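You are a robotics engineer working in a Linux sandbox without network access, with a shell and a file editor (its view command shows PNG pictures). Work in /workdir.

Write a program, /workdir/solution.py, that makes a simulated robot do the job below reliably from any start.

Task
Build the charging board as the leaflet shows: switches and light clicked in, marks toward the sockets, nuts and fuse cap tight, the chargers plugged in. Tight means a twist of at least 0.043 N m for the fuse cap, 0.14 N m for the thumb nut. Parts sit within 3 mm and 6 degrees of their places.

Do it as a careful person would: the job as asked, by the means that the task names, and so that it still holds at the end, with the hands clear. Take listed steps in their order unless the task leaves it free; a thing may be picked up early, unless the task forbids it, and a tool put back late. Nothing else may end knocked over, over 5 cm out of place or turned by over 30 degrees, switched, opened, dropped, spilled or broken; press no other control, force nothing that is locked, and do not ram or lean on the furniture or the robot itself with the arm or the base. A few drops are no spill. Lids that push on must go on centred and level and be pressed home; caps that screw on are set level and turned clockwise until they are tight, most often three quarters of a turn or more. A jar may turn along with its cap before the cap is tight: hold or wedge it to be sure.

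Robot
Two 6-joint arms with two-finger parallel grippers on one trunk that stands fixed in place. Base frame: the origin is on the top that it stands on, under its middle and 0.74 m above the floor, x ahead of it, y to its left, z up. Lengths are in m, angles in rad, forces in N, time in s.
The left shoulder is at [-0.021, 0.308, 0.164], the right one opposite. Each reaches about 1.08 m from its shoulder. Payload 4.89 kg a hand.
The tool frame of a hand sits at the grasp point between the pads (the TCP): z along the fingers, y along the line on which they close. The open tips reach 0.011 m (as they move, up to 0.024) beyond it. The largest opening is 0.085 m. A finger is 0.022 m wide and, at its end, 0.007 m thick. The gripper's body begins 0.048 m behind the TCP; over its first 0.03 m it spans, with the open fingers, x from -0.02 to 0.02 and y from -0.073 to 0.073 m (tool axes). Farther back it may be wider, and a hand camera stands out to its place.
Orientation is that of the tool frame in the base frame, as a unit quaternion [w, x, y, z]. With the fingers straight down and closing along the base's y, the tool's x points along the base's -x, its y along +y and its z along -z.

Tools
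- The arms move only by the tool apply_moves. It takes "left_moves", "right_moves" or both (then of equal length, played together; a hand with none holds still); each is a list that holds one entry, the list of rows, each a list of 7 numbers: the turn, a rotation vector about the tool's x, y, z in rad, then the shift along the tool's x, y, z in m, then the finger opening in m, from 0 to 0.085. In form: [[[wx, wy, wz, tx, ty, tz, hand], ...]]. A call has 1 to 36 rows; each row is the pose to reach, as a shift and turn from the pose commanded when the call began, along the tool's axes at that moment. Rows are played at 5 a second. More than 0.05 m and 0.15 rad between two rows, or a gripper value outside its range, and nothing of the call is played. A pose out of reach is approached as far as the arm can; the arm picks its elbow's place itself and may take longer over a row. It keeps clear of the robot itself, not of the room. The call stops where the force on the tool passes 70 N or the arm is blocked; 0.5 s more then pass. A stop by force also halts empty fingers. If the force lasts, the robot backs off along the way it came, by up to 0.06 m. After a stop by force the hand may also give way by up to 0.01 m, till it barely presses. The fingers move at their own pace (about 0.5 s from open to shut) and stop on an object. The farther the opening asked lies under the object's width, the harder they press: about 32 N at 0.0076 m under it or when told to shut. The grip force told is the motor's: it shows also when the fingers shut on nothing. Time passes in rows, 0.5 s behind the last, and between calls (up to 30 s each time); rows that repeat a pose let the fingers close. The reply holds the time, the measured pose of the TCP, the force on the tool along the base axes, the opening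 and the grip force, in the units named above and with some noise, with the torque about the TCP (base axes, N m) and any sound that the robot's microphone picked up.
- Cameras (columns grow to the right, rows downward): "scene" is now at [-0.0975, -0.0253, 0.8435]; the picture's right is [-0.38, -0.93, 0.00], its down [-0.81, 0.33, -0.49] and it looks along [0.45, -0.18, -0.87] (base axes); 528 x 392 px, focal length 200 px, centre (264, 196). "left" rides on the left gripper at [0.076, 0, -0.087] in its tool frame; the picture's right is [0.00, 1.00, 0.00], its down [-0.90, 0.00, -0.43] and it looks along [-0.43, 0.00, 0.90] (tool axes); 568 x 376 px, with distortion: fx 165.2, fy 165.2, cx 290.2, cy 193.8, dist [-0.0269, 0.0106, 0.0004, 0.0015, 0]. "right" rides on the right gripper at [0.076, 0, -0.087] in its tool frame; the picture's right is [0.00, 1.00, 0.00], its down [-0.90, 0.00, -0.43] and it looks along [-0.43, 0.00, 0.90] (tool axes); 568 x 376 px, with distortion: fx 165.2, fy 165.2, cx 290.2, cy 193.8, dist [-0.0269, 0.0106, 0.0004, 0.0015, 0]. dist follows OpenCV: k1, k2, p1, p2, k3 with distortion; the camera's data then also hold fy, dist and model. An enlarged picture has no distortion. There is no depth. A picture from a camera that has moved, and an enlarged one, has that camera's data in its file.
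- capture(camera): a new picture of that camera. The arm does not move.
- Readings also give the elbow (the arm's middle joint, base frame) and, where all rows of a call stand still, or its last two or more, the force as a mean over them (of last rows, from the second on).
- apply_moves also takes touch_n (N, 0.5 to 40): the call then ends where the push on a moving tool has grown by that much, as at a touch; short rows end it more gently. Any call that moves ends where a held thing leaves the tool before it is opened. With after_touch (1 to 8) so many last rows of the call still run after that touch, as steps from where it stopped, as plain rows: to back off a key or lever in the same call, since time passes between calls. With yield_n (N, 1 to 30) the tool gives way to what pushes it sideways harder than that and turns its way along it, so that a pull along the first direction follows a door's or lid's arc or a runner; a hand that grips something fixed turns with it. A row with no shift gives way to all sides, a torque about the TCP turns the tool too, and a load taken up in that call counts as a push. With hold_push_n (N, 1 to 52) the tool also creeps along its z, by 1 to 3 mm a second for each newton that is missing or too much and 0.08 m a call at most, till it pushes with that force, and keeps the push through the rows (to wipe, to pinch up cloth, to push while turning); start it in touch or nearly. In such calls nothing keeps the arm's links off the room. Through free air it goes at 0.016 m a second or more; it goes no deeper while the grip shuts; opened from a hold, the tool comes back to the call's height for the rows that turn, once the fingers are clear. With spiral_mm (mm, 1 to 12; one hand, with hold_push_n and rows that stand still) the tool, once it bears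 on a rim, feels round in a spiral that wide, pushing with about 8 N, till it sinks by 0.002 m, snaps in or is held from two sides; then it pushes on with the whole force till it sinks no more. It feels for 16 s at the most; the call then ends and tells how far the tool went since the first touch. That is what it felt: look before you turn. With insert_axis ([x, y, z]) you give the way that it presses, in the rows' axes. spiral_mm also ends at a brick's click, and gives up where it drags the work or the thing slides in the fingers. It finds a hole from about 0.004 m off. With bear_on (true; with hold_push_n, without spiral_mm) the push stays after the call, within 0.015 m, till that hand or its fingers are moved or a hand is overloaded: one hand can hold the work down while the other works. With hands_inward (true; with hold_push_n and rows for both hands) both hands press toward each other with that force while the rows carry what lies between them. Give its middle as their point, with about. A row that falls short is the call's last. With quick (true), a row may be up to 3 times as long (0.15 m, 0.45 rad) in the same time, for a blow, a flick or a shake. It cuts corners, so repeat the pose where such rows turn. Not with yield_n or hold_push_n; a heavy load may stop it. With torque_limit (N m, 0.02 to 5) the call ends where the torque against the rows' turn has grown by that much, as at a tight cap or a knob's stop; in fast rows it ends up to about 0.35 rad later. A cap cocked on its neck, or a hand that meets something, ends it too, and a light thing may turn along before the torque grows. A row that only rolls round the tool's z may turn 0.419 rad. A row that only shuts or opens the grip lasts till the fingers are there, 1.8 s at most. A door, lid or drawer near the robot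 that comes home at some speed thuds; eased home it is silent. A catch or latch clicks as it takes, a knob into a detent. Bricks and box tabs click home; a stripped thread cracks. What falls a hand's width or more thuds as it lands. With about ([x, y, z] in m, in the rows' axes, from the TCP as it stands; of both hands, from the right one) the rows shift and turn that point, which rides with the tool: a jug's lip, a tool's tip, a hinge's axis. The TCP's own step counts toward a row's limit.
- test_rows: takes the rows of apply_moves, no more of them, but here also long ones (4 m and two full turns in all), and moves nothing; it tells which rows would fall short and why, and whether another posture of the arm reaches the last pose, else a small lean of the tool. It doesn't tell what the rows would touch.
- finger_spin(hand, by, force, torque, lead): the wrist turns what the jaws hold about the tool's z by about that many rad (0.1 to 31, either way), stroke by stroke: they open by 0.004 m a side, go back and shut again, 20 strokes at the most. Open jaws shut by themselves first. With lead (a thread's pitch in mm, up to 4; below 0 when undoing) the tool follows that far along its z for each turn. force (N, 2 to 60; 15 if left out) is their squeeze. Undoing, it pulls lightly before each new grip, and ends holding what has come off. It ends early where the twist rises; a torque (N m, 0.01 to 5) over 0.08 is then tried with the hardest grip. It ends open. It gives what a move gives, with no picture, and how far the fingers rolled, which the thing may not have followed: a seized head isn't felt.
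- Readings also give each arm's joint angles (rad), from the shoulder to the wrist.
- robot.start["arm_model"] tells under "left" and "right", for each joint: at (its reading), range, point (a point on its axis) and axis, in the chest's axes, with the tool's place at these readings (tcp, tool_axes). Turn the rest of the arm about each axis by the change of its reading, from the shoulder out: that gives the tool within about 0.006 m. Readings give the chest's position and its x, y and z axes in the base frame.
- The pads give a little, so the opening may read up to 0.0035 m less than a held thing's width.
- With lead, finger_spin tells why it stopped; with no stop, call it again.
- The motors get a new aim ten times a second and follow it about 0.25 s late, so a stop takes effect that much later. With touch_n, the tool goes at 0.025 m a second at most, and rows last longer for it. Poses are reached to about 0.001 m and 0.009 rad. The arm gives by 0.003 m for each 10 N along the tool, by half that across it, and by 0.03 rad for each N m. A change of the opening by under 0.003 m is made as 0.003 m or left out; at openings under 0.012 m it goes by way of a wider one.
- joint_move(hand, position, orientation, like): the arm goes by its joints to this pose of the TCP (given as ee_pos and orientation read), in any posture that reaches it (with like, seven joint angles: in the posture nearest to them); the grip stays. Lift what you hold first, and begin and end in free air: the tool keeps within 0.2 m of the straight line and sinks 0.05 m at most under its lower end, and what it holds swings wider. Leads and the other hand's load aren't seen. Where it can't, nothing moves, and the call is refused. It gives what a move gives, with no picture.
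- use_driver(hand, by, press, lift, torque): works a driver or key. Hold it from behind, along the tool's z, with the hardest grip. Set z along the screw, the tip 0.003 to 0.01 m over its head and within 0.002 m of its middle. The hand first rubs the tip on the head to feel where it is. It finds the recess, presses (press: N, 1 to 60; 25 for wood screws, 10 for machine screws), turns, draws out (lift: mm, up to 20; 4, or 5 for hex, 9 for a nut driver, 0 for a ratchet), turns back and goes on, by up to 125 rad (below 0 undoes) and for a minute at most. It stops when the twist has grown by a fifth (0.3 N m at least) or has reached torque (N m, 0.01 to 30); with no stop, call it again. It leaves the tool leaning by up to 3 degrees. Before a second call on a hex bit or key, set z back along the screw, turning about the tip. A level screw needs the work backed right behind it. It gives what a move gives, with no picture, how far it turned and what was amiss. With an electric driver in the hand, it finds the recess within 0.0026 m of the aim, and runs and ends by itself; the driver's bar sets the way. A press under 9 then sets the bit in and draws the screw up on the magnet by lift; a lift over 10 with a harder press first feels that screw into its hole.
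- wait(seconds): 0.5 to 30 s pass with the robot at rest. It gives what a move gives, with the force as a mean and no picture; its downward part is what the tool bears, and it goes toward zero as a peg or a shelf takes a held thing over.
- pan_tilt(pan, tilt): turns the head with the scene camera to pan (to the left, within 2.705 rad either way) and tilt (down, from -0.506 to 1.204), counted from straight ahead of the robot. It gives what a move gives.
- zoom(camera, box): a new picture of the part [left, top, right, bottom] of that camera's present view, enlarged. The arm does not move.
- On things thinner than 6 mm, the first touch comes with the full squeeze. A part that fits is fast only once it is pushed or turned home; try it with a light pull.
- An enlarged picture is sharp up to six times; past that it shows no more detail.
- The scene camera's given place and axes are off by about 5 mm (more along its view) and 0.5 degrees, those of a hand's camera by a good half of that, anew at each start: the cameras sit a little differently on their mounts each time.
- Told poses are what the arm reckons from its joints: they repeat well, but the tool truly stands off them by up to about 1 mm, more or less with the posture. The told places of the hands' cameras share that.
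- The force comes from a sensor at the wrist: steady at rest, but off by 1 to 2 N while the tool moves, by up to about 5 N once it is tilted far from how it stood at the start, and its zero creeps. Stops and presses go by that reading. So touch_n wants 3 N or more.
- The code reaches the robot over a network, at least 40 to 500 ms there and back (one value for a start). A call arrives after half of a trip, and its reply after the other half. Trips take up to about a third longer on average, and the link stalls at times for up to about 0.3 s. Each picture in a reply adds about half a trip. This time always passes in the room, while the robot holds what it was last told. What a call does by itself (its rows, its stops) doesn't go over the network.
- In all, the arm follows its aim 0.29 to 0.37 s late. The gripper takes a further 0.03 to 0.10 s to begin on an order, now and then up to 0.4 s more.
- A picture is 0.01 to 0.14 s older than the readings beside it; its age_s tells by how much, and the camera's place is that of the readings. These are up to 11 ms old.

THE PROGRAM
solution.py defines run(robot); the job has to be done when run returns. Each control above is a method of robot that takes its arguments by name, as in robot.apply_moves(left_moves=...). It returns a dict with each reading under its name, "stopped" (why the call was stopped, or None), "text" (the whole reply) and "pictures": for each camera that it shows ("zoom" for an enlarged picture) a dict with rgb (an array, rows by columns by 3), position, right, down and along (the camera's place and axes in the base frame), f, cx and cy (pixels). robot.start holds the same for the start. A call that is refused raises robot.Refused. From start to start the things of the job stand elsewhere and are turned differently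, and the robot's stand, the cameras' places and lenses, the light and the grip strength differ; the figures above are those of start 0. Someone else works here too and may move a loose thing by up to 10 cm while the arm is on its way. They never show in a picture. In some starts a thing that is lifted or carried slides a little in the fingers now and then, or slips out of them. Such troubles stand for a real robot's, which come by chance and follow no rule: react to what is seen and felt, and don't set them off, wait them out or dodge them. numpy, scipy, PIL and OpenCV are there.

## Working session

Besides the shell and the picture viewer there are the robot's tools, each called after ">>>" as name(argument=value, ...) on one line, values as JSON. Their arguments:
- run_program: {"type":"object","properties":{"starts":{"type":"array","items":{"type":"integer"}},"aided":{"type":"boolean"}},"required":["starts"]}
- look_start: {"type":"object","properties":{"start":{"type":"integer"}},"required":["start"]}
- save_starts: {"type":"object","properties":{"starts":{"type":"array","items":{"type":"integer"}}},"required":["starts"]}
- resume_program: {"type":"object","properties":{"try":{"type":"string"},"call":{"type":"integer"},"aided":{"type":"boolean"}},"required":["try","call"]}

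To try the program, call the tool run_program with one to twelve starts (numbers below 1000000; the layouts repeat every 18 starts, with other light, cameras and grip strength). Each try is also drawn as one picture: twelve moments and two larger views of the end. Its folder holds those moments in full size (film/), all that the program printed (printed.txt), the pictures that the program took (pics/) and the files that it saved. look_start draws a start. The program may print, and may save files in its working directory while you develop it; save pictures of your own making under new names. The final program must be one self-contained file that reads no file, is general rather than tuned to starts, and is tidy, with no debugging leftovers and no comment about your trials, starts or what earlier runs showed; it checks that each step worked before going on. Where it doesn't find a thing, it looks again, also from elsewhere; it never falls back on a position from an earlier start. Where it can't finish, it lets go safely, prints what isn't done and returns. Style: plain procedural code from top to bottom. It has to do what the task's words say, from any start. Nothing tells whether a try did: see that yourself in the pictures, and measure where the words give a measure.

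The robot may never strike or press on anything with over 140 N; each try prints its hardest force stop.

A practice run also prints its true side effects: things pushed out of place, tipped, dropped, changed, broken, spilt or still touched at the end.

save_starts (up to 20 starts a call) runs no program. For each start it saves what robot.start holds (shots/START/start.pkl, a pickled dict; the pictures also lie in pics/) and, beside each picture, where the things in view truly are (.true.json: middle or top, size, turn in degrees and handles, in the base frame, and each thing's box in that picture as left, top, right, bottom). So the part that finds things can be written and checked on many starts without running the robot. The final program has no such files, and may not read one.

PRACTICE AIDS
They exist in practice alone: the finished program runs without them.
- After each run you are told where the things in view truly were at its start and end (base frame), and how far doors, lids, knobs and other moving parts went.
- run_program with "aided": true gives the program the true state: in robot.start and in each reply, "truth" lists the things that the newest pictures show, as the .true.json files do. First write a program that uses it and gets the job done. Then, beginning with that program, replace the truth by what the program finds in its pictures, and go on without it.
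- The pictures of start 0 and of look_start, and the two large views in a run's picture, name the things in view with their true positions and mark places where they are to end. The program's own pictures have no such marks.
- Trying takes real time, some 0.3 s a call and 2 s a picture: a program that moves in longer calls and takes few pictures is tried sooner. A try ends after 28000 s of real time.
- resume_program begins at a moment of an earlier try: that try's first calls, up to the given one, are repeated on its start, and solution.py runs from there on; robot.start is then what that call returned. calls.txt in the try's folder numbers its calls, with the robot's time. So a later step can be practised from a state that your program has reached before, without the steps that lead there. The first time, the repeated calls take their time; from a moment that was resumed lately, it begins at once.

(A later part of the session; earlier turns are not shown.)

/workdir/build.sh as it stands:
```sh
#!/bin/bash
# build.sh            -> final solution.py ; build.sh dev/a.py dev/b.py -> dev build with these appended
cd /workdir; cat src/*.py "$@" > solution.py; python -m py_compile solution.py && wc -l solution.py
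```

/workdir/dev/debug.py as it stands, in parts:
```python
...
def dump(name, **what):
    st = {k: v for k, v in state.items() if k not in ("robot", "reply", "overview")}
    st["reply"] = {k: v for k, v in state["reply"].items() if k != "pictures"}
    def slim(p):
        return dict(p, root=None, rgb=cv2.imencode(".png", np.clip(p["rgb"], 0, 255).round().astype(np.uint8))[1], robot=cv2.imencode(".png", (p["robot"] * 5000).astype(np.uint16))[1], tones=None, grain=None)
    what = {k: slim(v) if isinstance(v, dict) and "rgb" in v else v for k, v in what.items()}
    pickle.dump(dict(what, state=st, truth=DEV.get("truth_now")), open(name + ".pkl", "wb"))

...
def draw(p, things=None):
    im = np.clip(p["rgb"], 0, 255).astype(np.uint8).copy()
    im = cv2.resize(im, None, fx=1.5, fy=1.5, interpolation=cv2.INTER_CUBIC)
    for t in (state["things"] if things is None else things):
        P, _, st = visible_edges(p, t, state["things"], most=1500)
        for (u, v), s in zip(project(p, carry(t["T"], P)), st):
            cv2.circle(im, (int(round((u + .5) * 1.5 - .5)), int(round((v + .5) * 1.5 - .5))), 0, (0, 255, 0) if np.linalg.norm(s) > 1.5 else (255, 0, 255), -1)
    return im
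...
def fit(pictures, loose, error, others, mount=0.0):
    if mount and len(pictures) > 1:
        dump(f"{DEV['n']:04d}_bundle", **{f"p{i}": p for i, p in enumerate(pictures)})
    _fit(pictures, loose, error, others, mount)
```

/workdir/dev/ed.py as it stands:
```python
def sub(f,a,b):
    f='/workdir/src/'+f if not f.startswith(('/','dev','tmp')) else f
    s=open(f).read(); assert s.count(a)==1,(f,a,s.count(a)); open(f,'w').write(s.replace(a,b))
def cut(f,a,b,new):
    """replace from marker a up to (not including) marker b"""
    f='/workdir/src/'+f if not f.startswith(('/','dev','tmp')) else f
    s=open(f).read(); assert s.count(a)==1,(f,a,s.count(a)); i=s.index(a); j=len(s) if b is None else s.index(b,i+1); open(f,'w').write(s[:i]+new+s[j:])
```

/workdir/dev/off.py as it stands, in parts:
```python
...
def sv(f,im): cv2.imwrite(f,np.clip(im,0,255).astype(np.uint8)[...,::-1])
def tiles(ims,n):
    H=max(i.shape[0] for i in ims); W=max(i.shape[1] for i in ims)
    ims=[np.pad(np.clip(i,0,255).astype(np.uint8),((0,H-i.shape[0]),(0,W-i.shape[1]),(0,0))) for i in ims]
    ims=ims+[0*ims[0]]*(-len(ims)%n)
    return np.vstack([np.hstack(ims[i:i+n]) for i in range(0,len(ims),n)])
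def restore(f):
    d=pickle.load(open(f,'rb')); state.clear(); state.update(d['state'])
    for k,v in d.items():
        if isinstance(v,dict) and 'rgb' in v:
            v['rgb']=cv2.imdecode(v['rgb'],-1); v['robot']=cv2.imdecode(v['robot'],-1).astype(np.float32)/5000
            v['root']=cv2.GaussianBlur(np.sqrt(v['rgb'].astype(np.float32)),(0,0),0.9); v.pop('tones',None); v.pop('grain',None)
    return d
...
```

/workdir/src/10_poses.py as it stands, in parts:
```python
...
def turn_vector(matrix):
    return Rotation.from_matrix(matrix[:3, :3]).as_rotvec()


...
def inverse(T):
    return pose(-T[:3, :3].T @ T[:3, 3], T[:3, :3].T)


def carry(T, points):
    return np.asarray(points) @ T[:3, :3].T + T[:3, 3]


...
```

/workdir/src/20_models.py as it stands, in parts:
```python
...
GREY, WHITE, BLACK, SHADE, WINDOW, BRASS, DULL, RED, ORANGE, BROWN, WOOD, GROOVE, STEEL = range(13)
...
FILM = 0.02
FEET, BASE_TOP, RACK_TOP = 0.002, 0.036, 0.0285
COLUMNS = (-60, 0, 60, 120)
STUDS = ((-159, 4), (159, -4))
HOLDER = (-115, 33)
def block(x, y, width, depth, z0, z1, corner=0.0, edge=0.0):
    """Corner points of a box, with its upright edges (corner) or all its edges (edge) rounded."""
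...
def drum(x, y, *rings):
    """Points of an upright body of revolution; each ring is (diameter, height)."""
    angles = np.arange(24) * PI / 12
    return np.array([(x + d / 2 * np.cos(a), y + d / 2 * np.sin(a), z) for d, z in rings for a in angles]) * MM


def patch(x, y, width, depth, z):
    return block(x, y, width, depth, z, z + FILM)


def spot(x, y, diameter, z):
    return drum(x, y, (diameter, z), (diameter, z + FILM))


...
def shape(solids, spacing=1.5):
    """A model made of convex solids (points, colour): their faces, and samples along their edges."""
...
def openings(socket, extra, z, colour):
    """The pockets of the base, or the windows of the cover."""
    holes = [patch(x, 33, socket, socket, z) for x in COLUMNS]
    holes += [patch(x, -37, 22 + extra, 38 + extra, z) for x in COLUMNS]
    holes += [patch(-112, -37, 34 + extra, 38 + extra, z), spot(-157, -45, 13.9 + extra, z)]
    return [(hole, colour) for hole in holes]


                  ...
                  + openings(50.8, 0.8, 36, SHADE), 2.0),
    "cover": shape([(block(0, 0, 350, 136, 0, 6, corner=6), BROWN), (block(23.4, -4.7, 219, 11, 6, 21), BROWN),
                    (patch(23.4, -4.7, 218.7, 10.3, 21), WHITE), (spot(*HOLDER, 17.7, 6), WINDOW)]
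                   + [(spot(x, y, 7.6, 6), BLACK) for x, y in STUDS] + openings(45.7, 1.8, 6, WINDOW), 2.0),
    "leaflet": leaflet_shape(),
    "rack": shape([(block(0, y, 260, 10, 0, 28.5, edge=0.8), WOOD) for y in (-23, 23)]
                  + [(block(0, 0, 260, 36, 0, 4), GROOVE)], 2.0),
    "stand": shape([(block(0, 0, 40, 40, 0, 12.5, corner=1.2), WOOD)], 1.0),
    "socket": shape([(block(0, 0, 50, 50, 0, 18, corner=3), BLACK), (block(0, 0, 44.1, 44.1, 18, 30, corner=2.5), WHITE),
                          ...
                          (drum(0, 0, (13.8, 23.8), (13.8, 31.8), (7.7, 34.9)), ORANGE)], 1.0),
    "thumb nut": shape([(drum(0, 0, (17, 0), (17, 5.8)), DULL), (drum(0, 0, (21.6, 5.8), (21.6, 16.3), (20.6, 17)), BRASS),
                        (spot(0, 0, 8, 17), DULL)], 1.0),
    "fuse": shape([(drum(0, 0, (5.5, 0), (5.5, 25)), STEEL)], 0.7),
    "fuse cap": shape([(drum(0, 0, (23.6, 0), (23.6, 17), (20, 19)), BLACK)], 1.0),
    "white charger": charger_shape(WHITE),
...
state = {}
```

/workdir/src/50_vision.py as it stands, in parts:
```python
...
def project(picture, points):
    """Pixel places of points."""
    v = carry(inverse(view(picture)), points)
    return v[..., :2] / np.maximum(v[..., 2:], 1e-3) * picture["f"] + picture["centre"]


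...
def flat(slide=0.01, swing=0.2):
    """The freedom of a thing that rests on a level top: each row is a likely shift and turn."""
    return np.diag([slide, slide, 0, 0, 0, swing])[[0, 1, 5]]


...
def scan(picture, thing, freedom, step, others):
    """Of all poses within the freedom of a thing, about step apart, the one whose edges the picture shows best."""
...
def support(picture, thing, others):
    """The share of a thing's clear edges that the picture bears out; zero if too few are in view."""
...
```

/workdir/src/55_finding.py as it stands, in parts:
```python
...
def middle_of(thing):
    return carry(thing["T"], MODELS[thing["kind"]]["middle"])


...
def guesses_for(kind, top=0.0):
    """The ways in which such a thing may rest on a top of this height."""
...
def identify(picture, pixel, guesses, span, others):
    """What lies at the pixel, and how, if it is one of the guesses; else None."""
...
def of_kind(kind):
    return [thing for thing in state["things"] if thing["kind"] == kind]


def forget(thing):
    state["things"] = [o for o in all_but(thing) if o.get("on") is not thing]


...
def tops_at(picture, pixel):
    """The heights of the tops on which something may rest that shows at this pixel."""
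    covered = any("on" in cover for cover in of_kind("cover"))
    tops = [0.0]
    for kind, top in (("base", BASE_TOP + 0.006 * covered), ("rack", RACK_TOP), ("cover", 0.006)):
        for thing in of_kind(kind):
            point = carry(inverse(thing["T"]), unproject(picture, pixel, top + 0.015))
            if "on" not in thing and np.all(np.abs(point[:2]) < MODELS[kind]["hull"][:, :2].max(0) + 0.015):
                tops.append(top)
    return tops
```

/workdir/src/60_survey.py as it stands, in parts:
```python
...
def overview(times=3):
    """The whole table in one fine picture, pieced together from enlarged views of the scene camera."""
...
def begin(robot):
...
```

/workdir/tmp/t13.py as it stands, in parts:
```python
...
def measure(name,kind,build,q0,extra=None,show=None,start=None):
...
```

View /workdir/tmp/a.png

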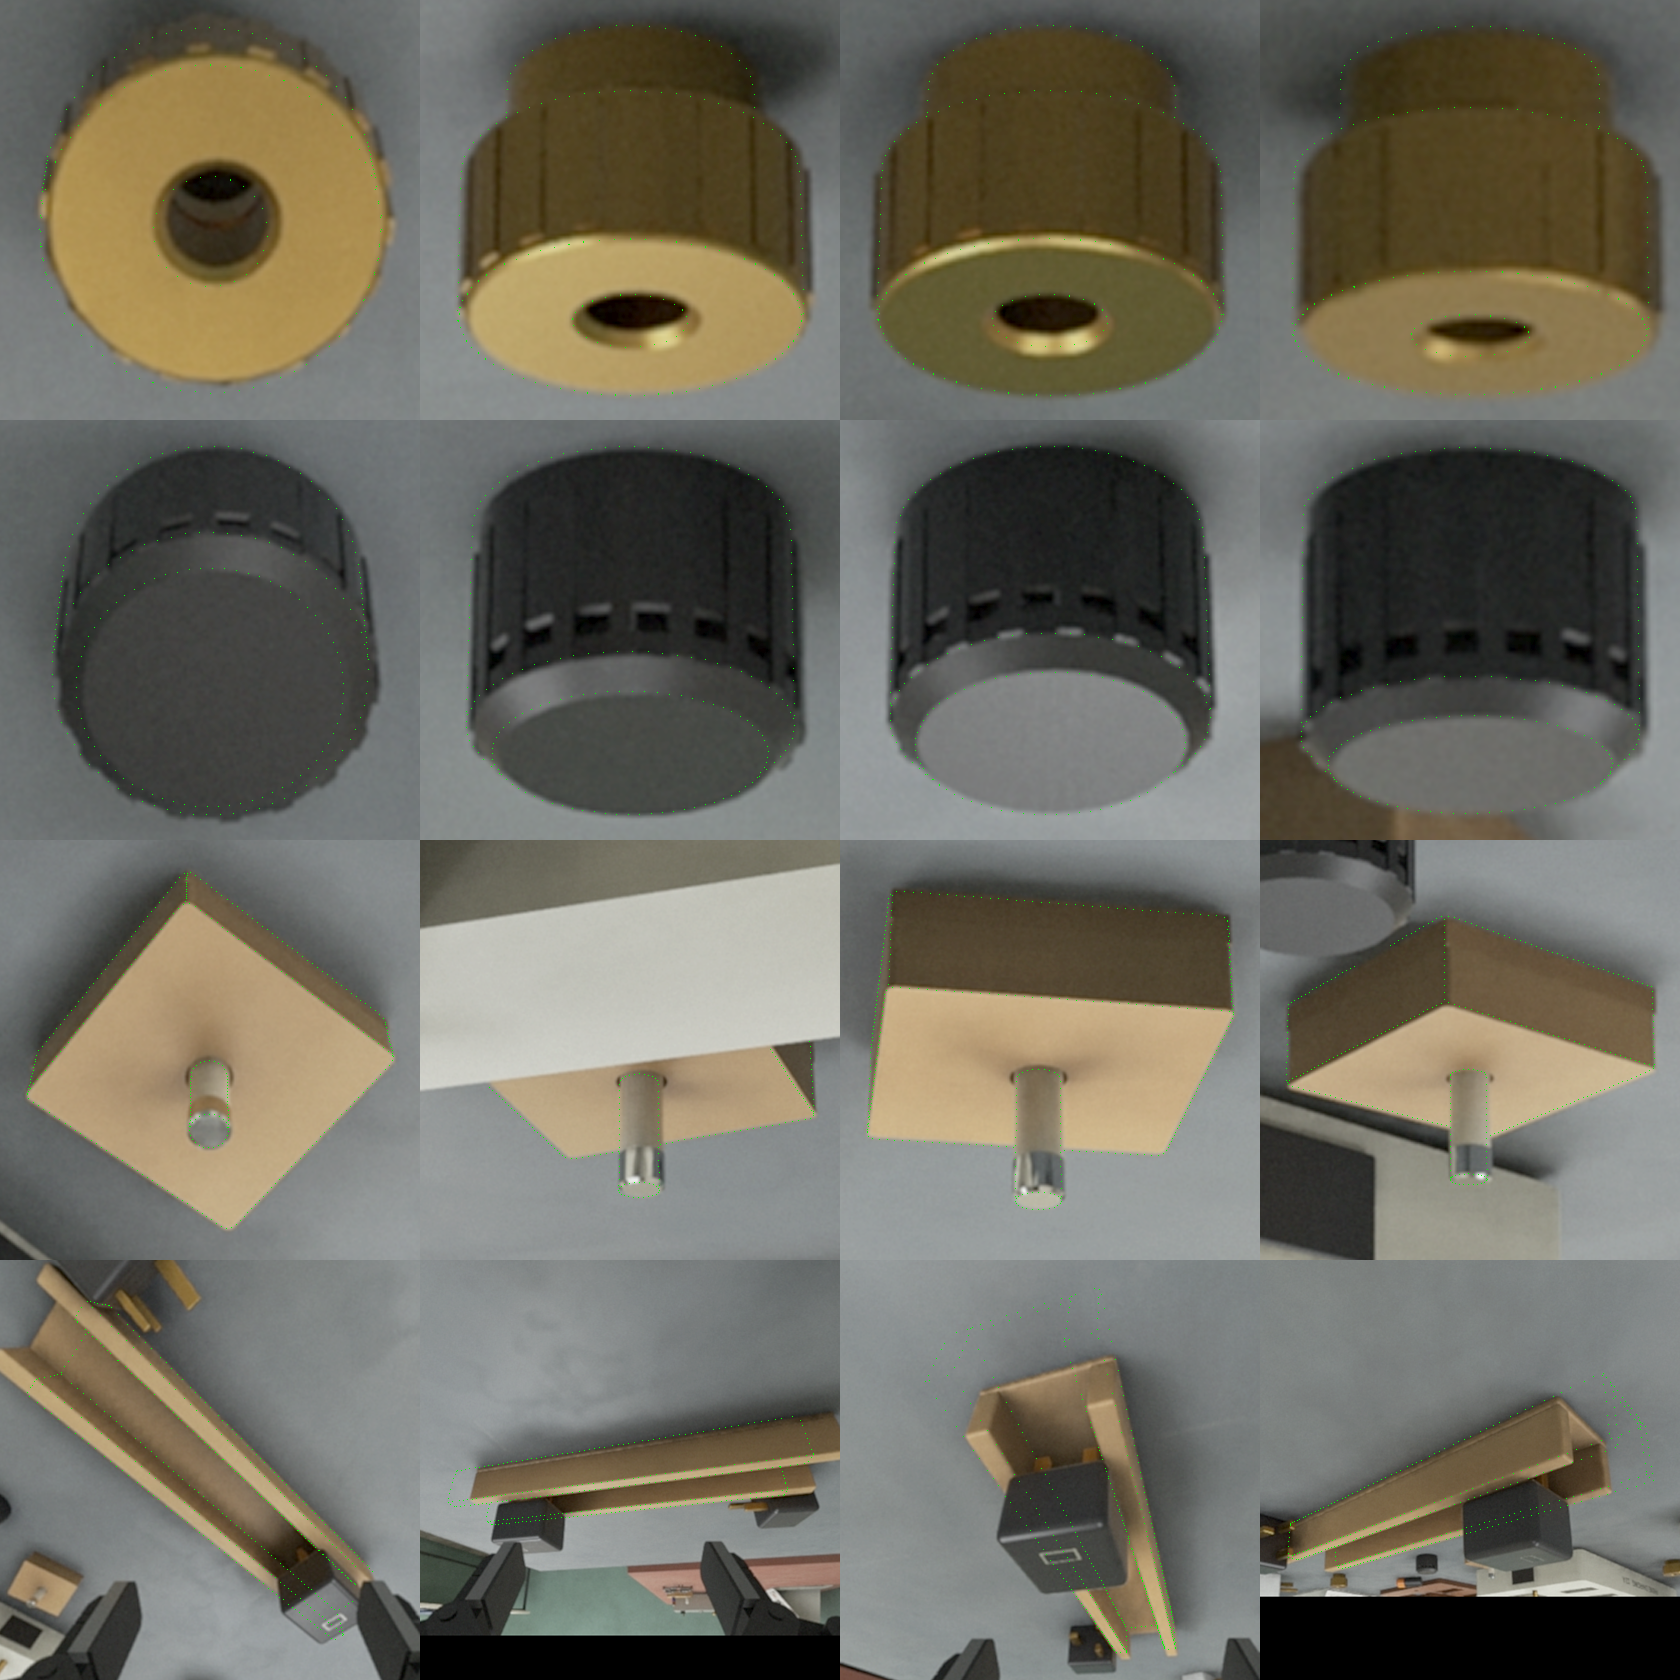

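```bash
cd /workdir; cat > tmp/p.py <<'EOF'
exec(open('dev/ed.py').read())
f='20_models.py'
sub(f,'FEET, BASE_TOP, RACK_TOP = 0.002, 0.036, 0.0285','FEET, BASE_TOP, COVER_TOP, RACK_TOP = 0.002, 0.036, 0.008, 0.03')
cut(f,'    "cover": shape(','    "leaflet"','''    "cover": shape([(block(0, 0, 350, 136, 0, 8, corner=6), BROWN), (block(23.5, -4.5, 221, 12, 8, 21), BROWN),
                    (patch(23.5, -4.5, 220.7, 11.3, 21), WHITE), (spot(*HOLDER, 17.4, 8), WINDOW)]
                   + [(spot(x, y, 7.6, 8), BLACK) for x, y in STUDS] + openings(45.2, 1.2, 8, WINDOW), 2.0),
''')
sub(f,'0, 28.5, edge=0.8), WOOD)','0, 30, edge=0.8), WOOD)')
sub(f,'block(0, 0, 260, 36, 0, 4)','block(0, 0, 260, 36, 0, 4.5)')
sub(f,'0, 12.5, corner=1.2','0, 13, corner=1.2')
cut(f,'    "thumb nut": shape(','    "fuse": shape','''    "thumb nut": shape([(drum(0, 0, (16, 0), (16, 6.5)), DULL), (drum(0, 0, (22, 6.5), (22, 17)), DULL),
                        (spot(0, 0, 21.9, 17), BRASS), (spot(0, 0, 7.7, 17 + FILM), DULL)], 1.0),
''')
sub(f,'(23.6, 0), (23.6, 17), (20, 19)','(24, 0), (24, 16.8), (20, 19)')
f='55_finding.py'
sub(f,'BASE_TOP + 0.006 * covered), ("rack", RACK_TOP), ("cover", 0.006))','BASE_TOP + COVER_TOP * covered), ("rack", RACK_TOP), ("cover", COVER_TOP))')
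EOF
python tmp/p.py
sed -i '/^ims=measure/,$d' tmp/t13.py; cat > tmp/t14.py <<'EOF'
exec(open('/workdir/tmp/t13.py').read())
def st(t,ps):
    t['T']=scan(ps[1],t,flat(0.04,0.03),0.003,[]); state['things']=[t]
ims=measure('rack','rack',lambda L,W,g,H,F: shape([(block(0,s*(W+g)/4,L,(W-g)/2,0,H,edge=0.8),WOOD) for s in (-1,1)]+[(block(0,0,L,g,0,F),GROOVE)],2.0),dict(L=260,W=56,g=36,H=29.5,F=4),start=st)
rack=of_kind('rack')[0]; R=rack['T']
fs=sorted(glob.glob(f'runs/016_start5/*_rack.pkl')); ps=[restore(f)['picture'] for f in fs]
state['things']=[rack]
p=ps[2]
for x in (-0.105,0.105):
    px=project(p,carry(R,(x,0,0.047)))
    f=identify(p,px,guesses_for('black charger',RACK_TOP),0.03,[rack])
    if f:
        fit(ps,[(f,np.diag([.003,.003,.003,.02,.02,.02]))],0.003,[rack]); L=inverse(R)@f['T']; print(L[:3,3]*1e3,np.degrees(turn_vector(L)),[round(float(support(p,f,[rack])),2) for p in ps]); state['things'].append(f)
sv('tmp/a.png',tiles([draw(p,scale=1.4) for p in ps[:4]],2))
EOF
python tmp/t14.py
```

```text
rack {'L': '258.78±0.43', 'W': '55.97±0.18', 'g': '35.71±0.18', 'H': '29.90±0.13', 'F': '3.77±0.24'} [0.56, 0.39, 0.49, 0.42, 0.41] wobble 0.1
```

View /workdir/tmp/a.png

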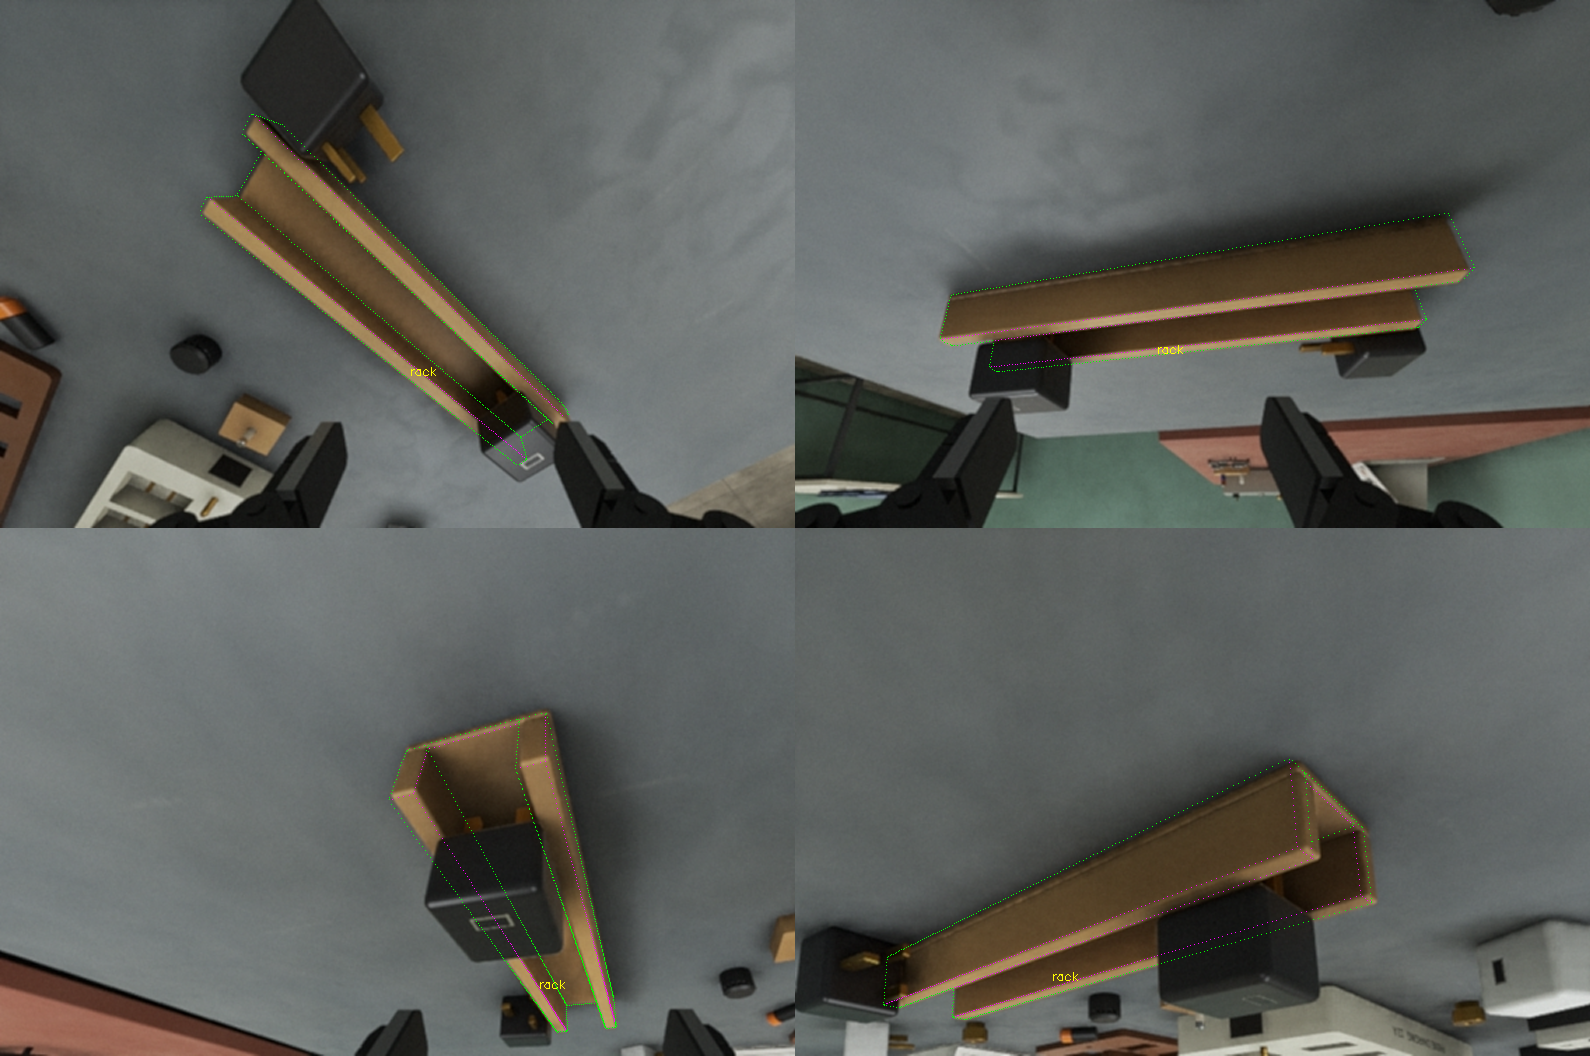

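```bash
cd /workdir; cat > tmp/t14.py <<'EOF'
exec(open('/workdir/dev/off.py').read())
fs=sorted(glob.glob(f'runs/016_start5/*_rack.pkl')); ps=[restore(f)['picture'] for f in fs]
rack=of_kind('rack')[0]; rack['T']=scan(ps[1],rack,flat(0.04,0.03),0.003,[]); fit(ps,[(rack,flat())],0.004,[])
for t in of_kind('black charger'): forget(t)
R=rack['T']
_pin=pin_down
def pin_down(picture,guesses,error,others):
    r=_pin(picture,guesses,error,others); L=inverse(R)@r['T']
    print('   pin',r['kind'],(L[:3,3]*1e3).round(1),np.degrees(turn_vector(L)).round(0),'fill %.2f sup %.2f score %.3g'%(r['fill'],r['support'],r['score'])); return r
ims=[]
for p in ps:
  for x in (-0.105,0.105):
    px=project(p,carry(R,(x,0,0.047)))
    print(x,px.round())
    f=identify(p,px,guesses_for('black charger',RACK_TOP)+guesses_for('black charger',0),0.03,state['things'])
    if f: ims.append(draw(p,[f,rack]))
d=restore('runs/016_start5/0013_survey.pkl'); p=d['picture']
im=draw(p,scale=2); c=(project(p,middle_of(of_kind('rack')[0]))*2).astype(int)
raw=cv2.resize(p['rgb'],None,fx=2,fy=2,interpolation=cv2.INTER_CUBIC)
ims+=[a[c[1]-188:c[1]+188,c[0]-284:c[0]+284] for a in (im,raw)]
sv('tmp/a.png',tiles(ims,3))
EOF
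python tmp/t14.py
```

```text
-0.105 [382. 317.]
0.105 [181. 143.]
-0.105 [150. 272.]
   pin black charger [-89.8   3.1  30. ] [ 0.  0. 82.] fill 1.62 sup 0.74 score 0.000301
   pin black charger [-88.9   4.4  30. ] [ 0.  0. -6.] fill 1.60 sup 0.77 score 0.000384
0.105 [428. 245.]
-0.105 [342. 247.]
   pin black charger [-90.8   4.6  30. ] [ 0.  0. -2.] fill 0.89 sup 0.68 score 0.000309
   pin black charger [-91.    4.3  30. ] [ -0.  -0. -91.] fill 0.96 sup 0.65 score 0.000417
0.105 [413. 366.]
-0.105 [337. 298.]
   pin black charger [-90.8   4.3  30. ] [ -0.  -0. -94.] fill 1.58 sup 0.85 score 0.000553
   pin black charger [-90.4   4.9  30. ] [  0.   0. 179.] fill 1.65 sup 0.82 score 0.000588
0.105 [103. 361.]
-0.105 [223. 300.]
   pin black charger [-89.1   4.3  30. ] [ 0.  0. 89.] fill 0.97 sup 0.69 score 0.000364
   pin black charger [-89.1   4.4  30. ] [ -0.  -0. -91.] fill 1.05 sup 0.77 score 0.000481
0.105 [147. 376.]
   pin black charger [108.6 -26.5  21. ] [ 75.  65. -75.] fill 1.46 sup 0.29 score 5.97e-05
   pin black charger [ 99.8 -47.3  21. ] [125.  -5. 125.] fill 2.48 sup 0.74 score 0.00127
```

View /workdir/tmp/a.png

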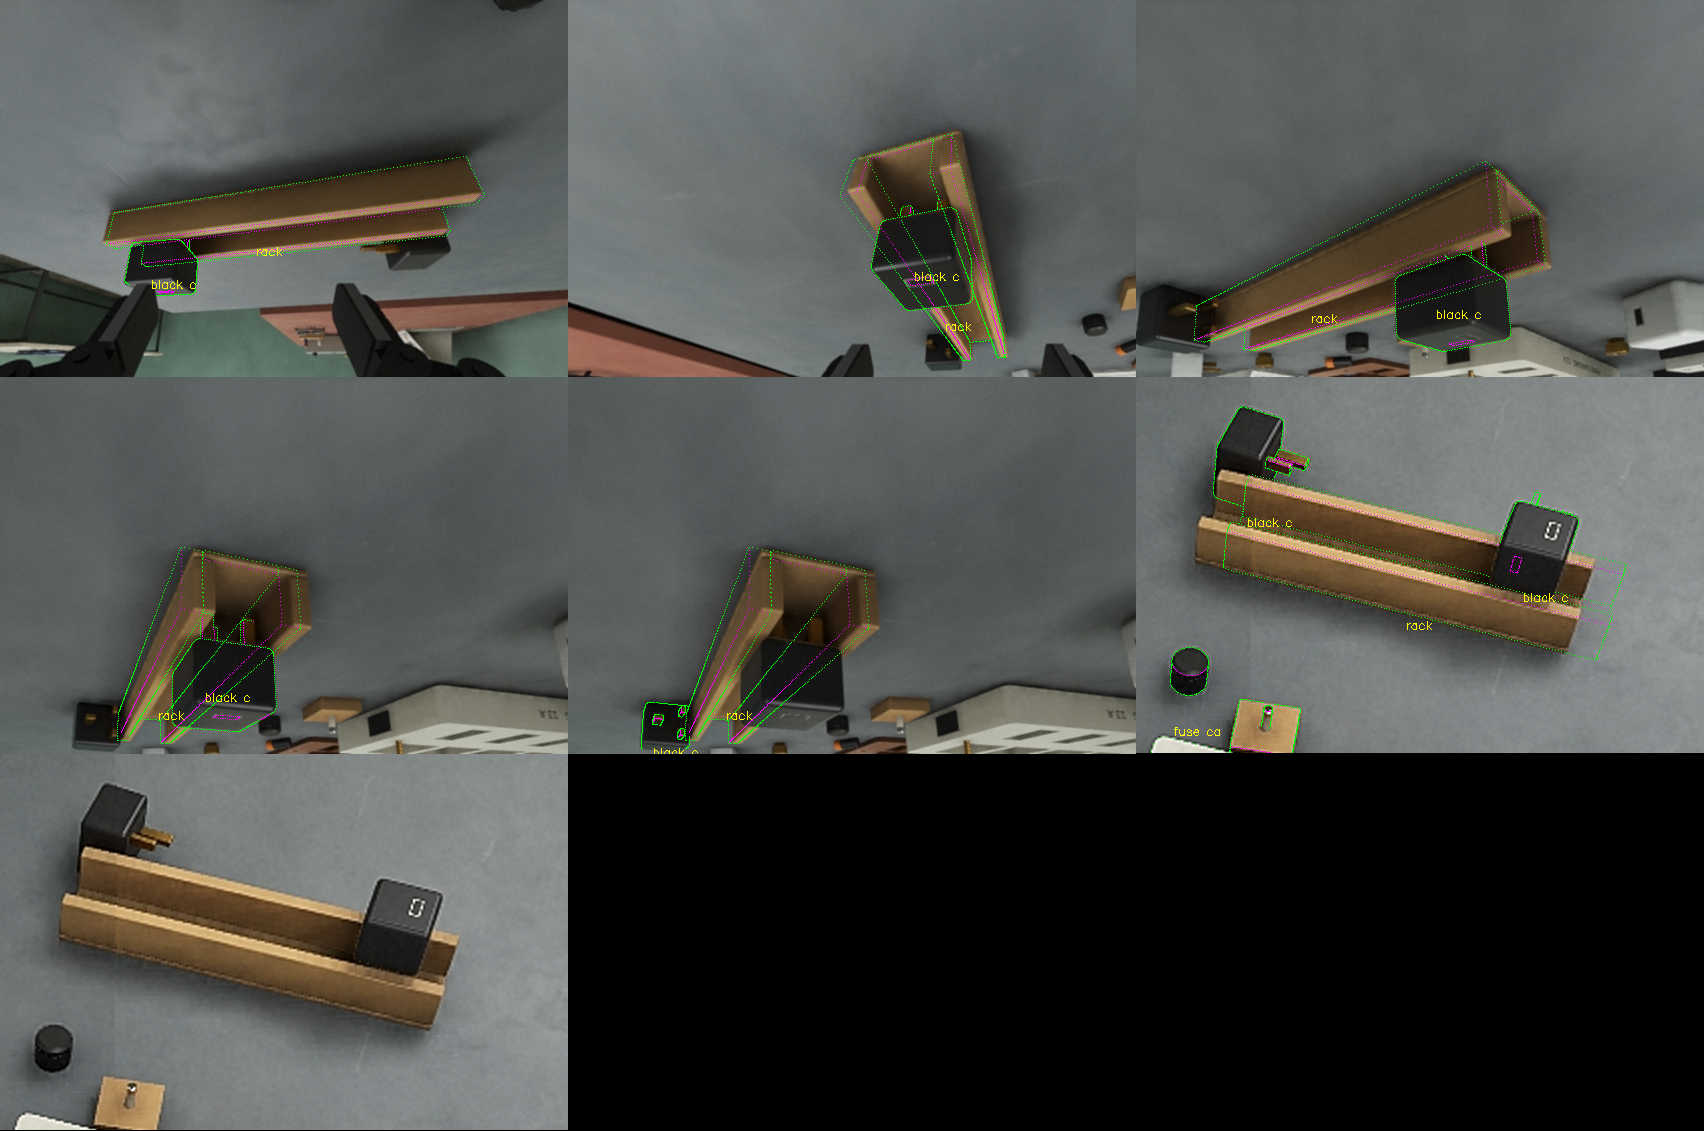

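```bash
cd /workdir; cat > dev/e6.py <<'EOF'
def run(robot):
    begin(robot)
    dump("overview", picture=overview())
EOF
./build.sh dev/debug.py dev/e6.py; cat tmp/t3.py
```

```text
1733 solution.py
exec(open('/workdir/dev/off.py').read())
ims=[]
_id=identify
def identify(picture,pixel,guesses,span,others):
    r=_id(picture,pixel,guesses,span,others)
    if r is None: rej.append(pixel)
    return r
for f in sys.argv[1:]:
    d=restore(f); p=d["picture"]; rej=[]; p["robot"]=robot_depth(p)
    if not isinstance(state['table'],tuple):
        raw=dict(rgb=cv2.resize(p['rgb'],None,fx=1/3,fy=1/3,interpolation=cv2.INTER_AREA),f=p['f']/3,cx=(p['centre'][0]+.5)/3,cy=(p['centre'][1]+.5)/3,position=p['told'][:3,3],right=p['told'][:3,0],down=p['told'][:3,1],along=p['told'][:3,2]); find_table(prepare('scene',raw))
    t=time.time()
    for k in ('leaflet','cover','base','rack'):
        p.pop('tones',None); discover(p,[k],3)
    t1=time.time(); p.pop('tones',None)
    discover(p,[k for k in COUNTS if k not in LARGE+('fuse',)],12)
    print(f,'%.1f %.1f'%(t1-t,time.time()-t1),'rej',len(rej),'missing',{k:COUNTS[k]-len(of_kind(k)) for k in COUNTS if len(of_kind(k))<COUNTS[k] and k!='fuse'})
    tr=true_things(int(f.split('_start')[1].split('/')[0]))
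    for t in state['things']:
        c=[x for x in tr if NAMES.get(x['name'],x['name']) in t['kind']]
        x=min(c,key=lambda x:np.linalg.norm(x['centre']-middle_of(t))) if c else None
        R=t['T'][:3,:3]; yaw=np.degrees(np.arctan2(R[1,0],R[0,0]) if abs(R[2,2])>.9 else np.arctan2(-R[1,2],-R[0,2]))
        odd=t['support']<0.8 or t['fill']<1.2 or (x is not None and (np.linalg.norm(middle_of(t)-x['centre'])>0.025 or abs(np.degrees(np.arccos(R[2,2]))-x['tilt'])>5 or (x['tilt']==0 and t['kind'] not in ROUND and abs((yaw-x['yaw']+180)%360-180)>5)))
        if odd or len(sys.argv)<3: print('  %-14s'%t['kind'],middle_of(t),'up',R[2].round().astype(int),'score %.1f fill %.2f seen %.2f sup %.2f'%(t['score']*1e4,t['fill'],t['seen'],t['support']), '' if x is None else 'err %s dyaw %.0f'%(((middle_of(t)-x['centre'])*1e3).round(),(yaw-x['yaw']+180)%360-180))
    uv=np.vstack([project(p,outline(t)) for t in state['things'] if t['kind']!='leaflet']); lo=np.maximum(uv.min(0)-70,0).astype(int); hi=(uv.max(0)+70).astype(int)
    im=draw(p)
    for q in rej: cv2.circle(im,(int(q[0]),int(q[1])),6,(255,0,0),2)
    ims.append(im[lo[1]:hi[1],lo[0]:hi[0]][:640,:640])
sv('/workdir/tmp/a.png',tiles(ims,3) if len(ims)>1 else cv2.resize(ims[0],None,fx=2,fy=2))
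```

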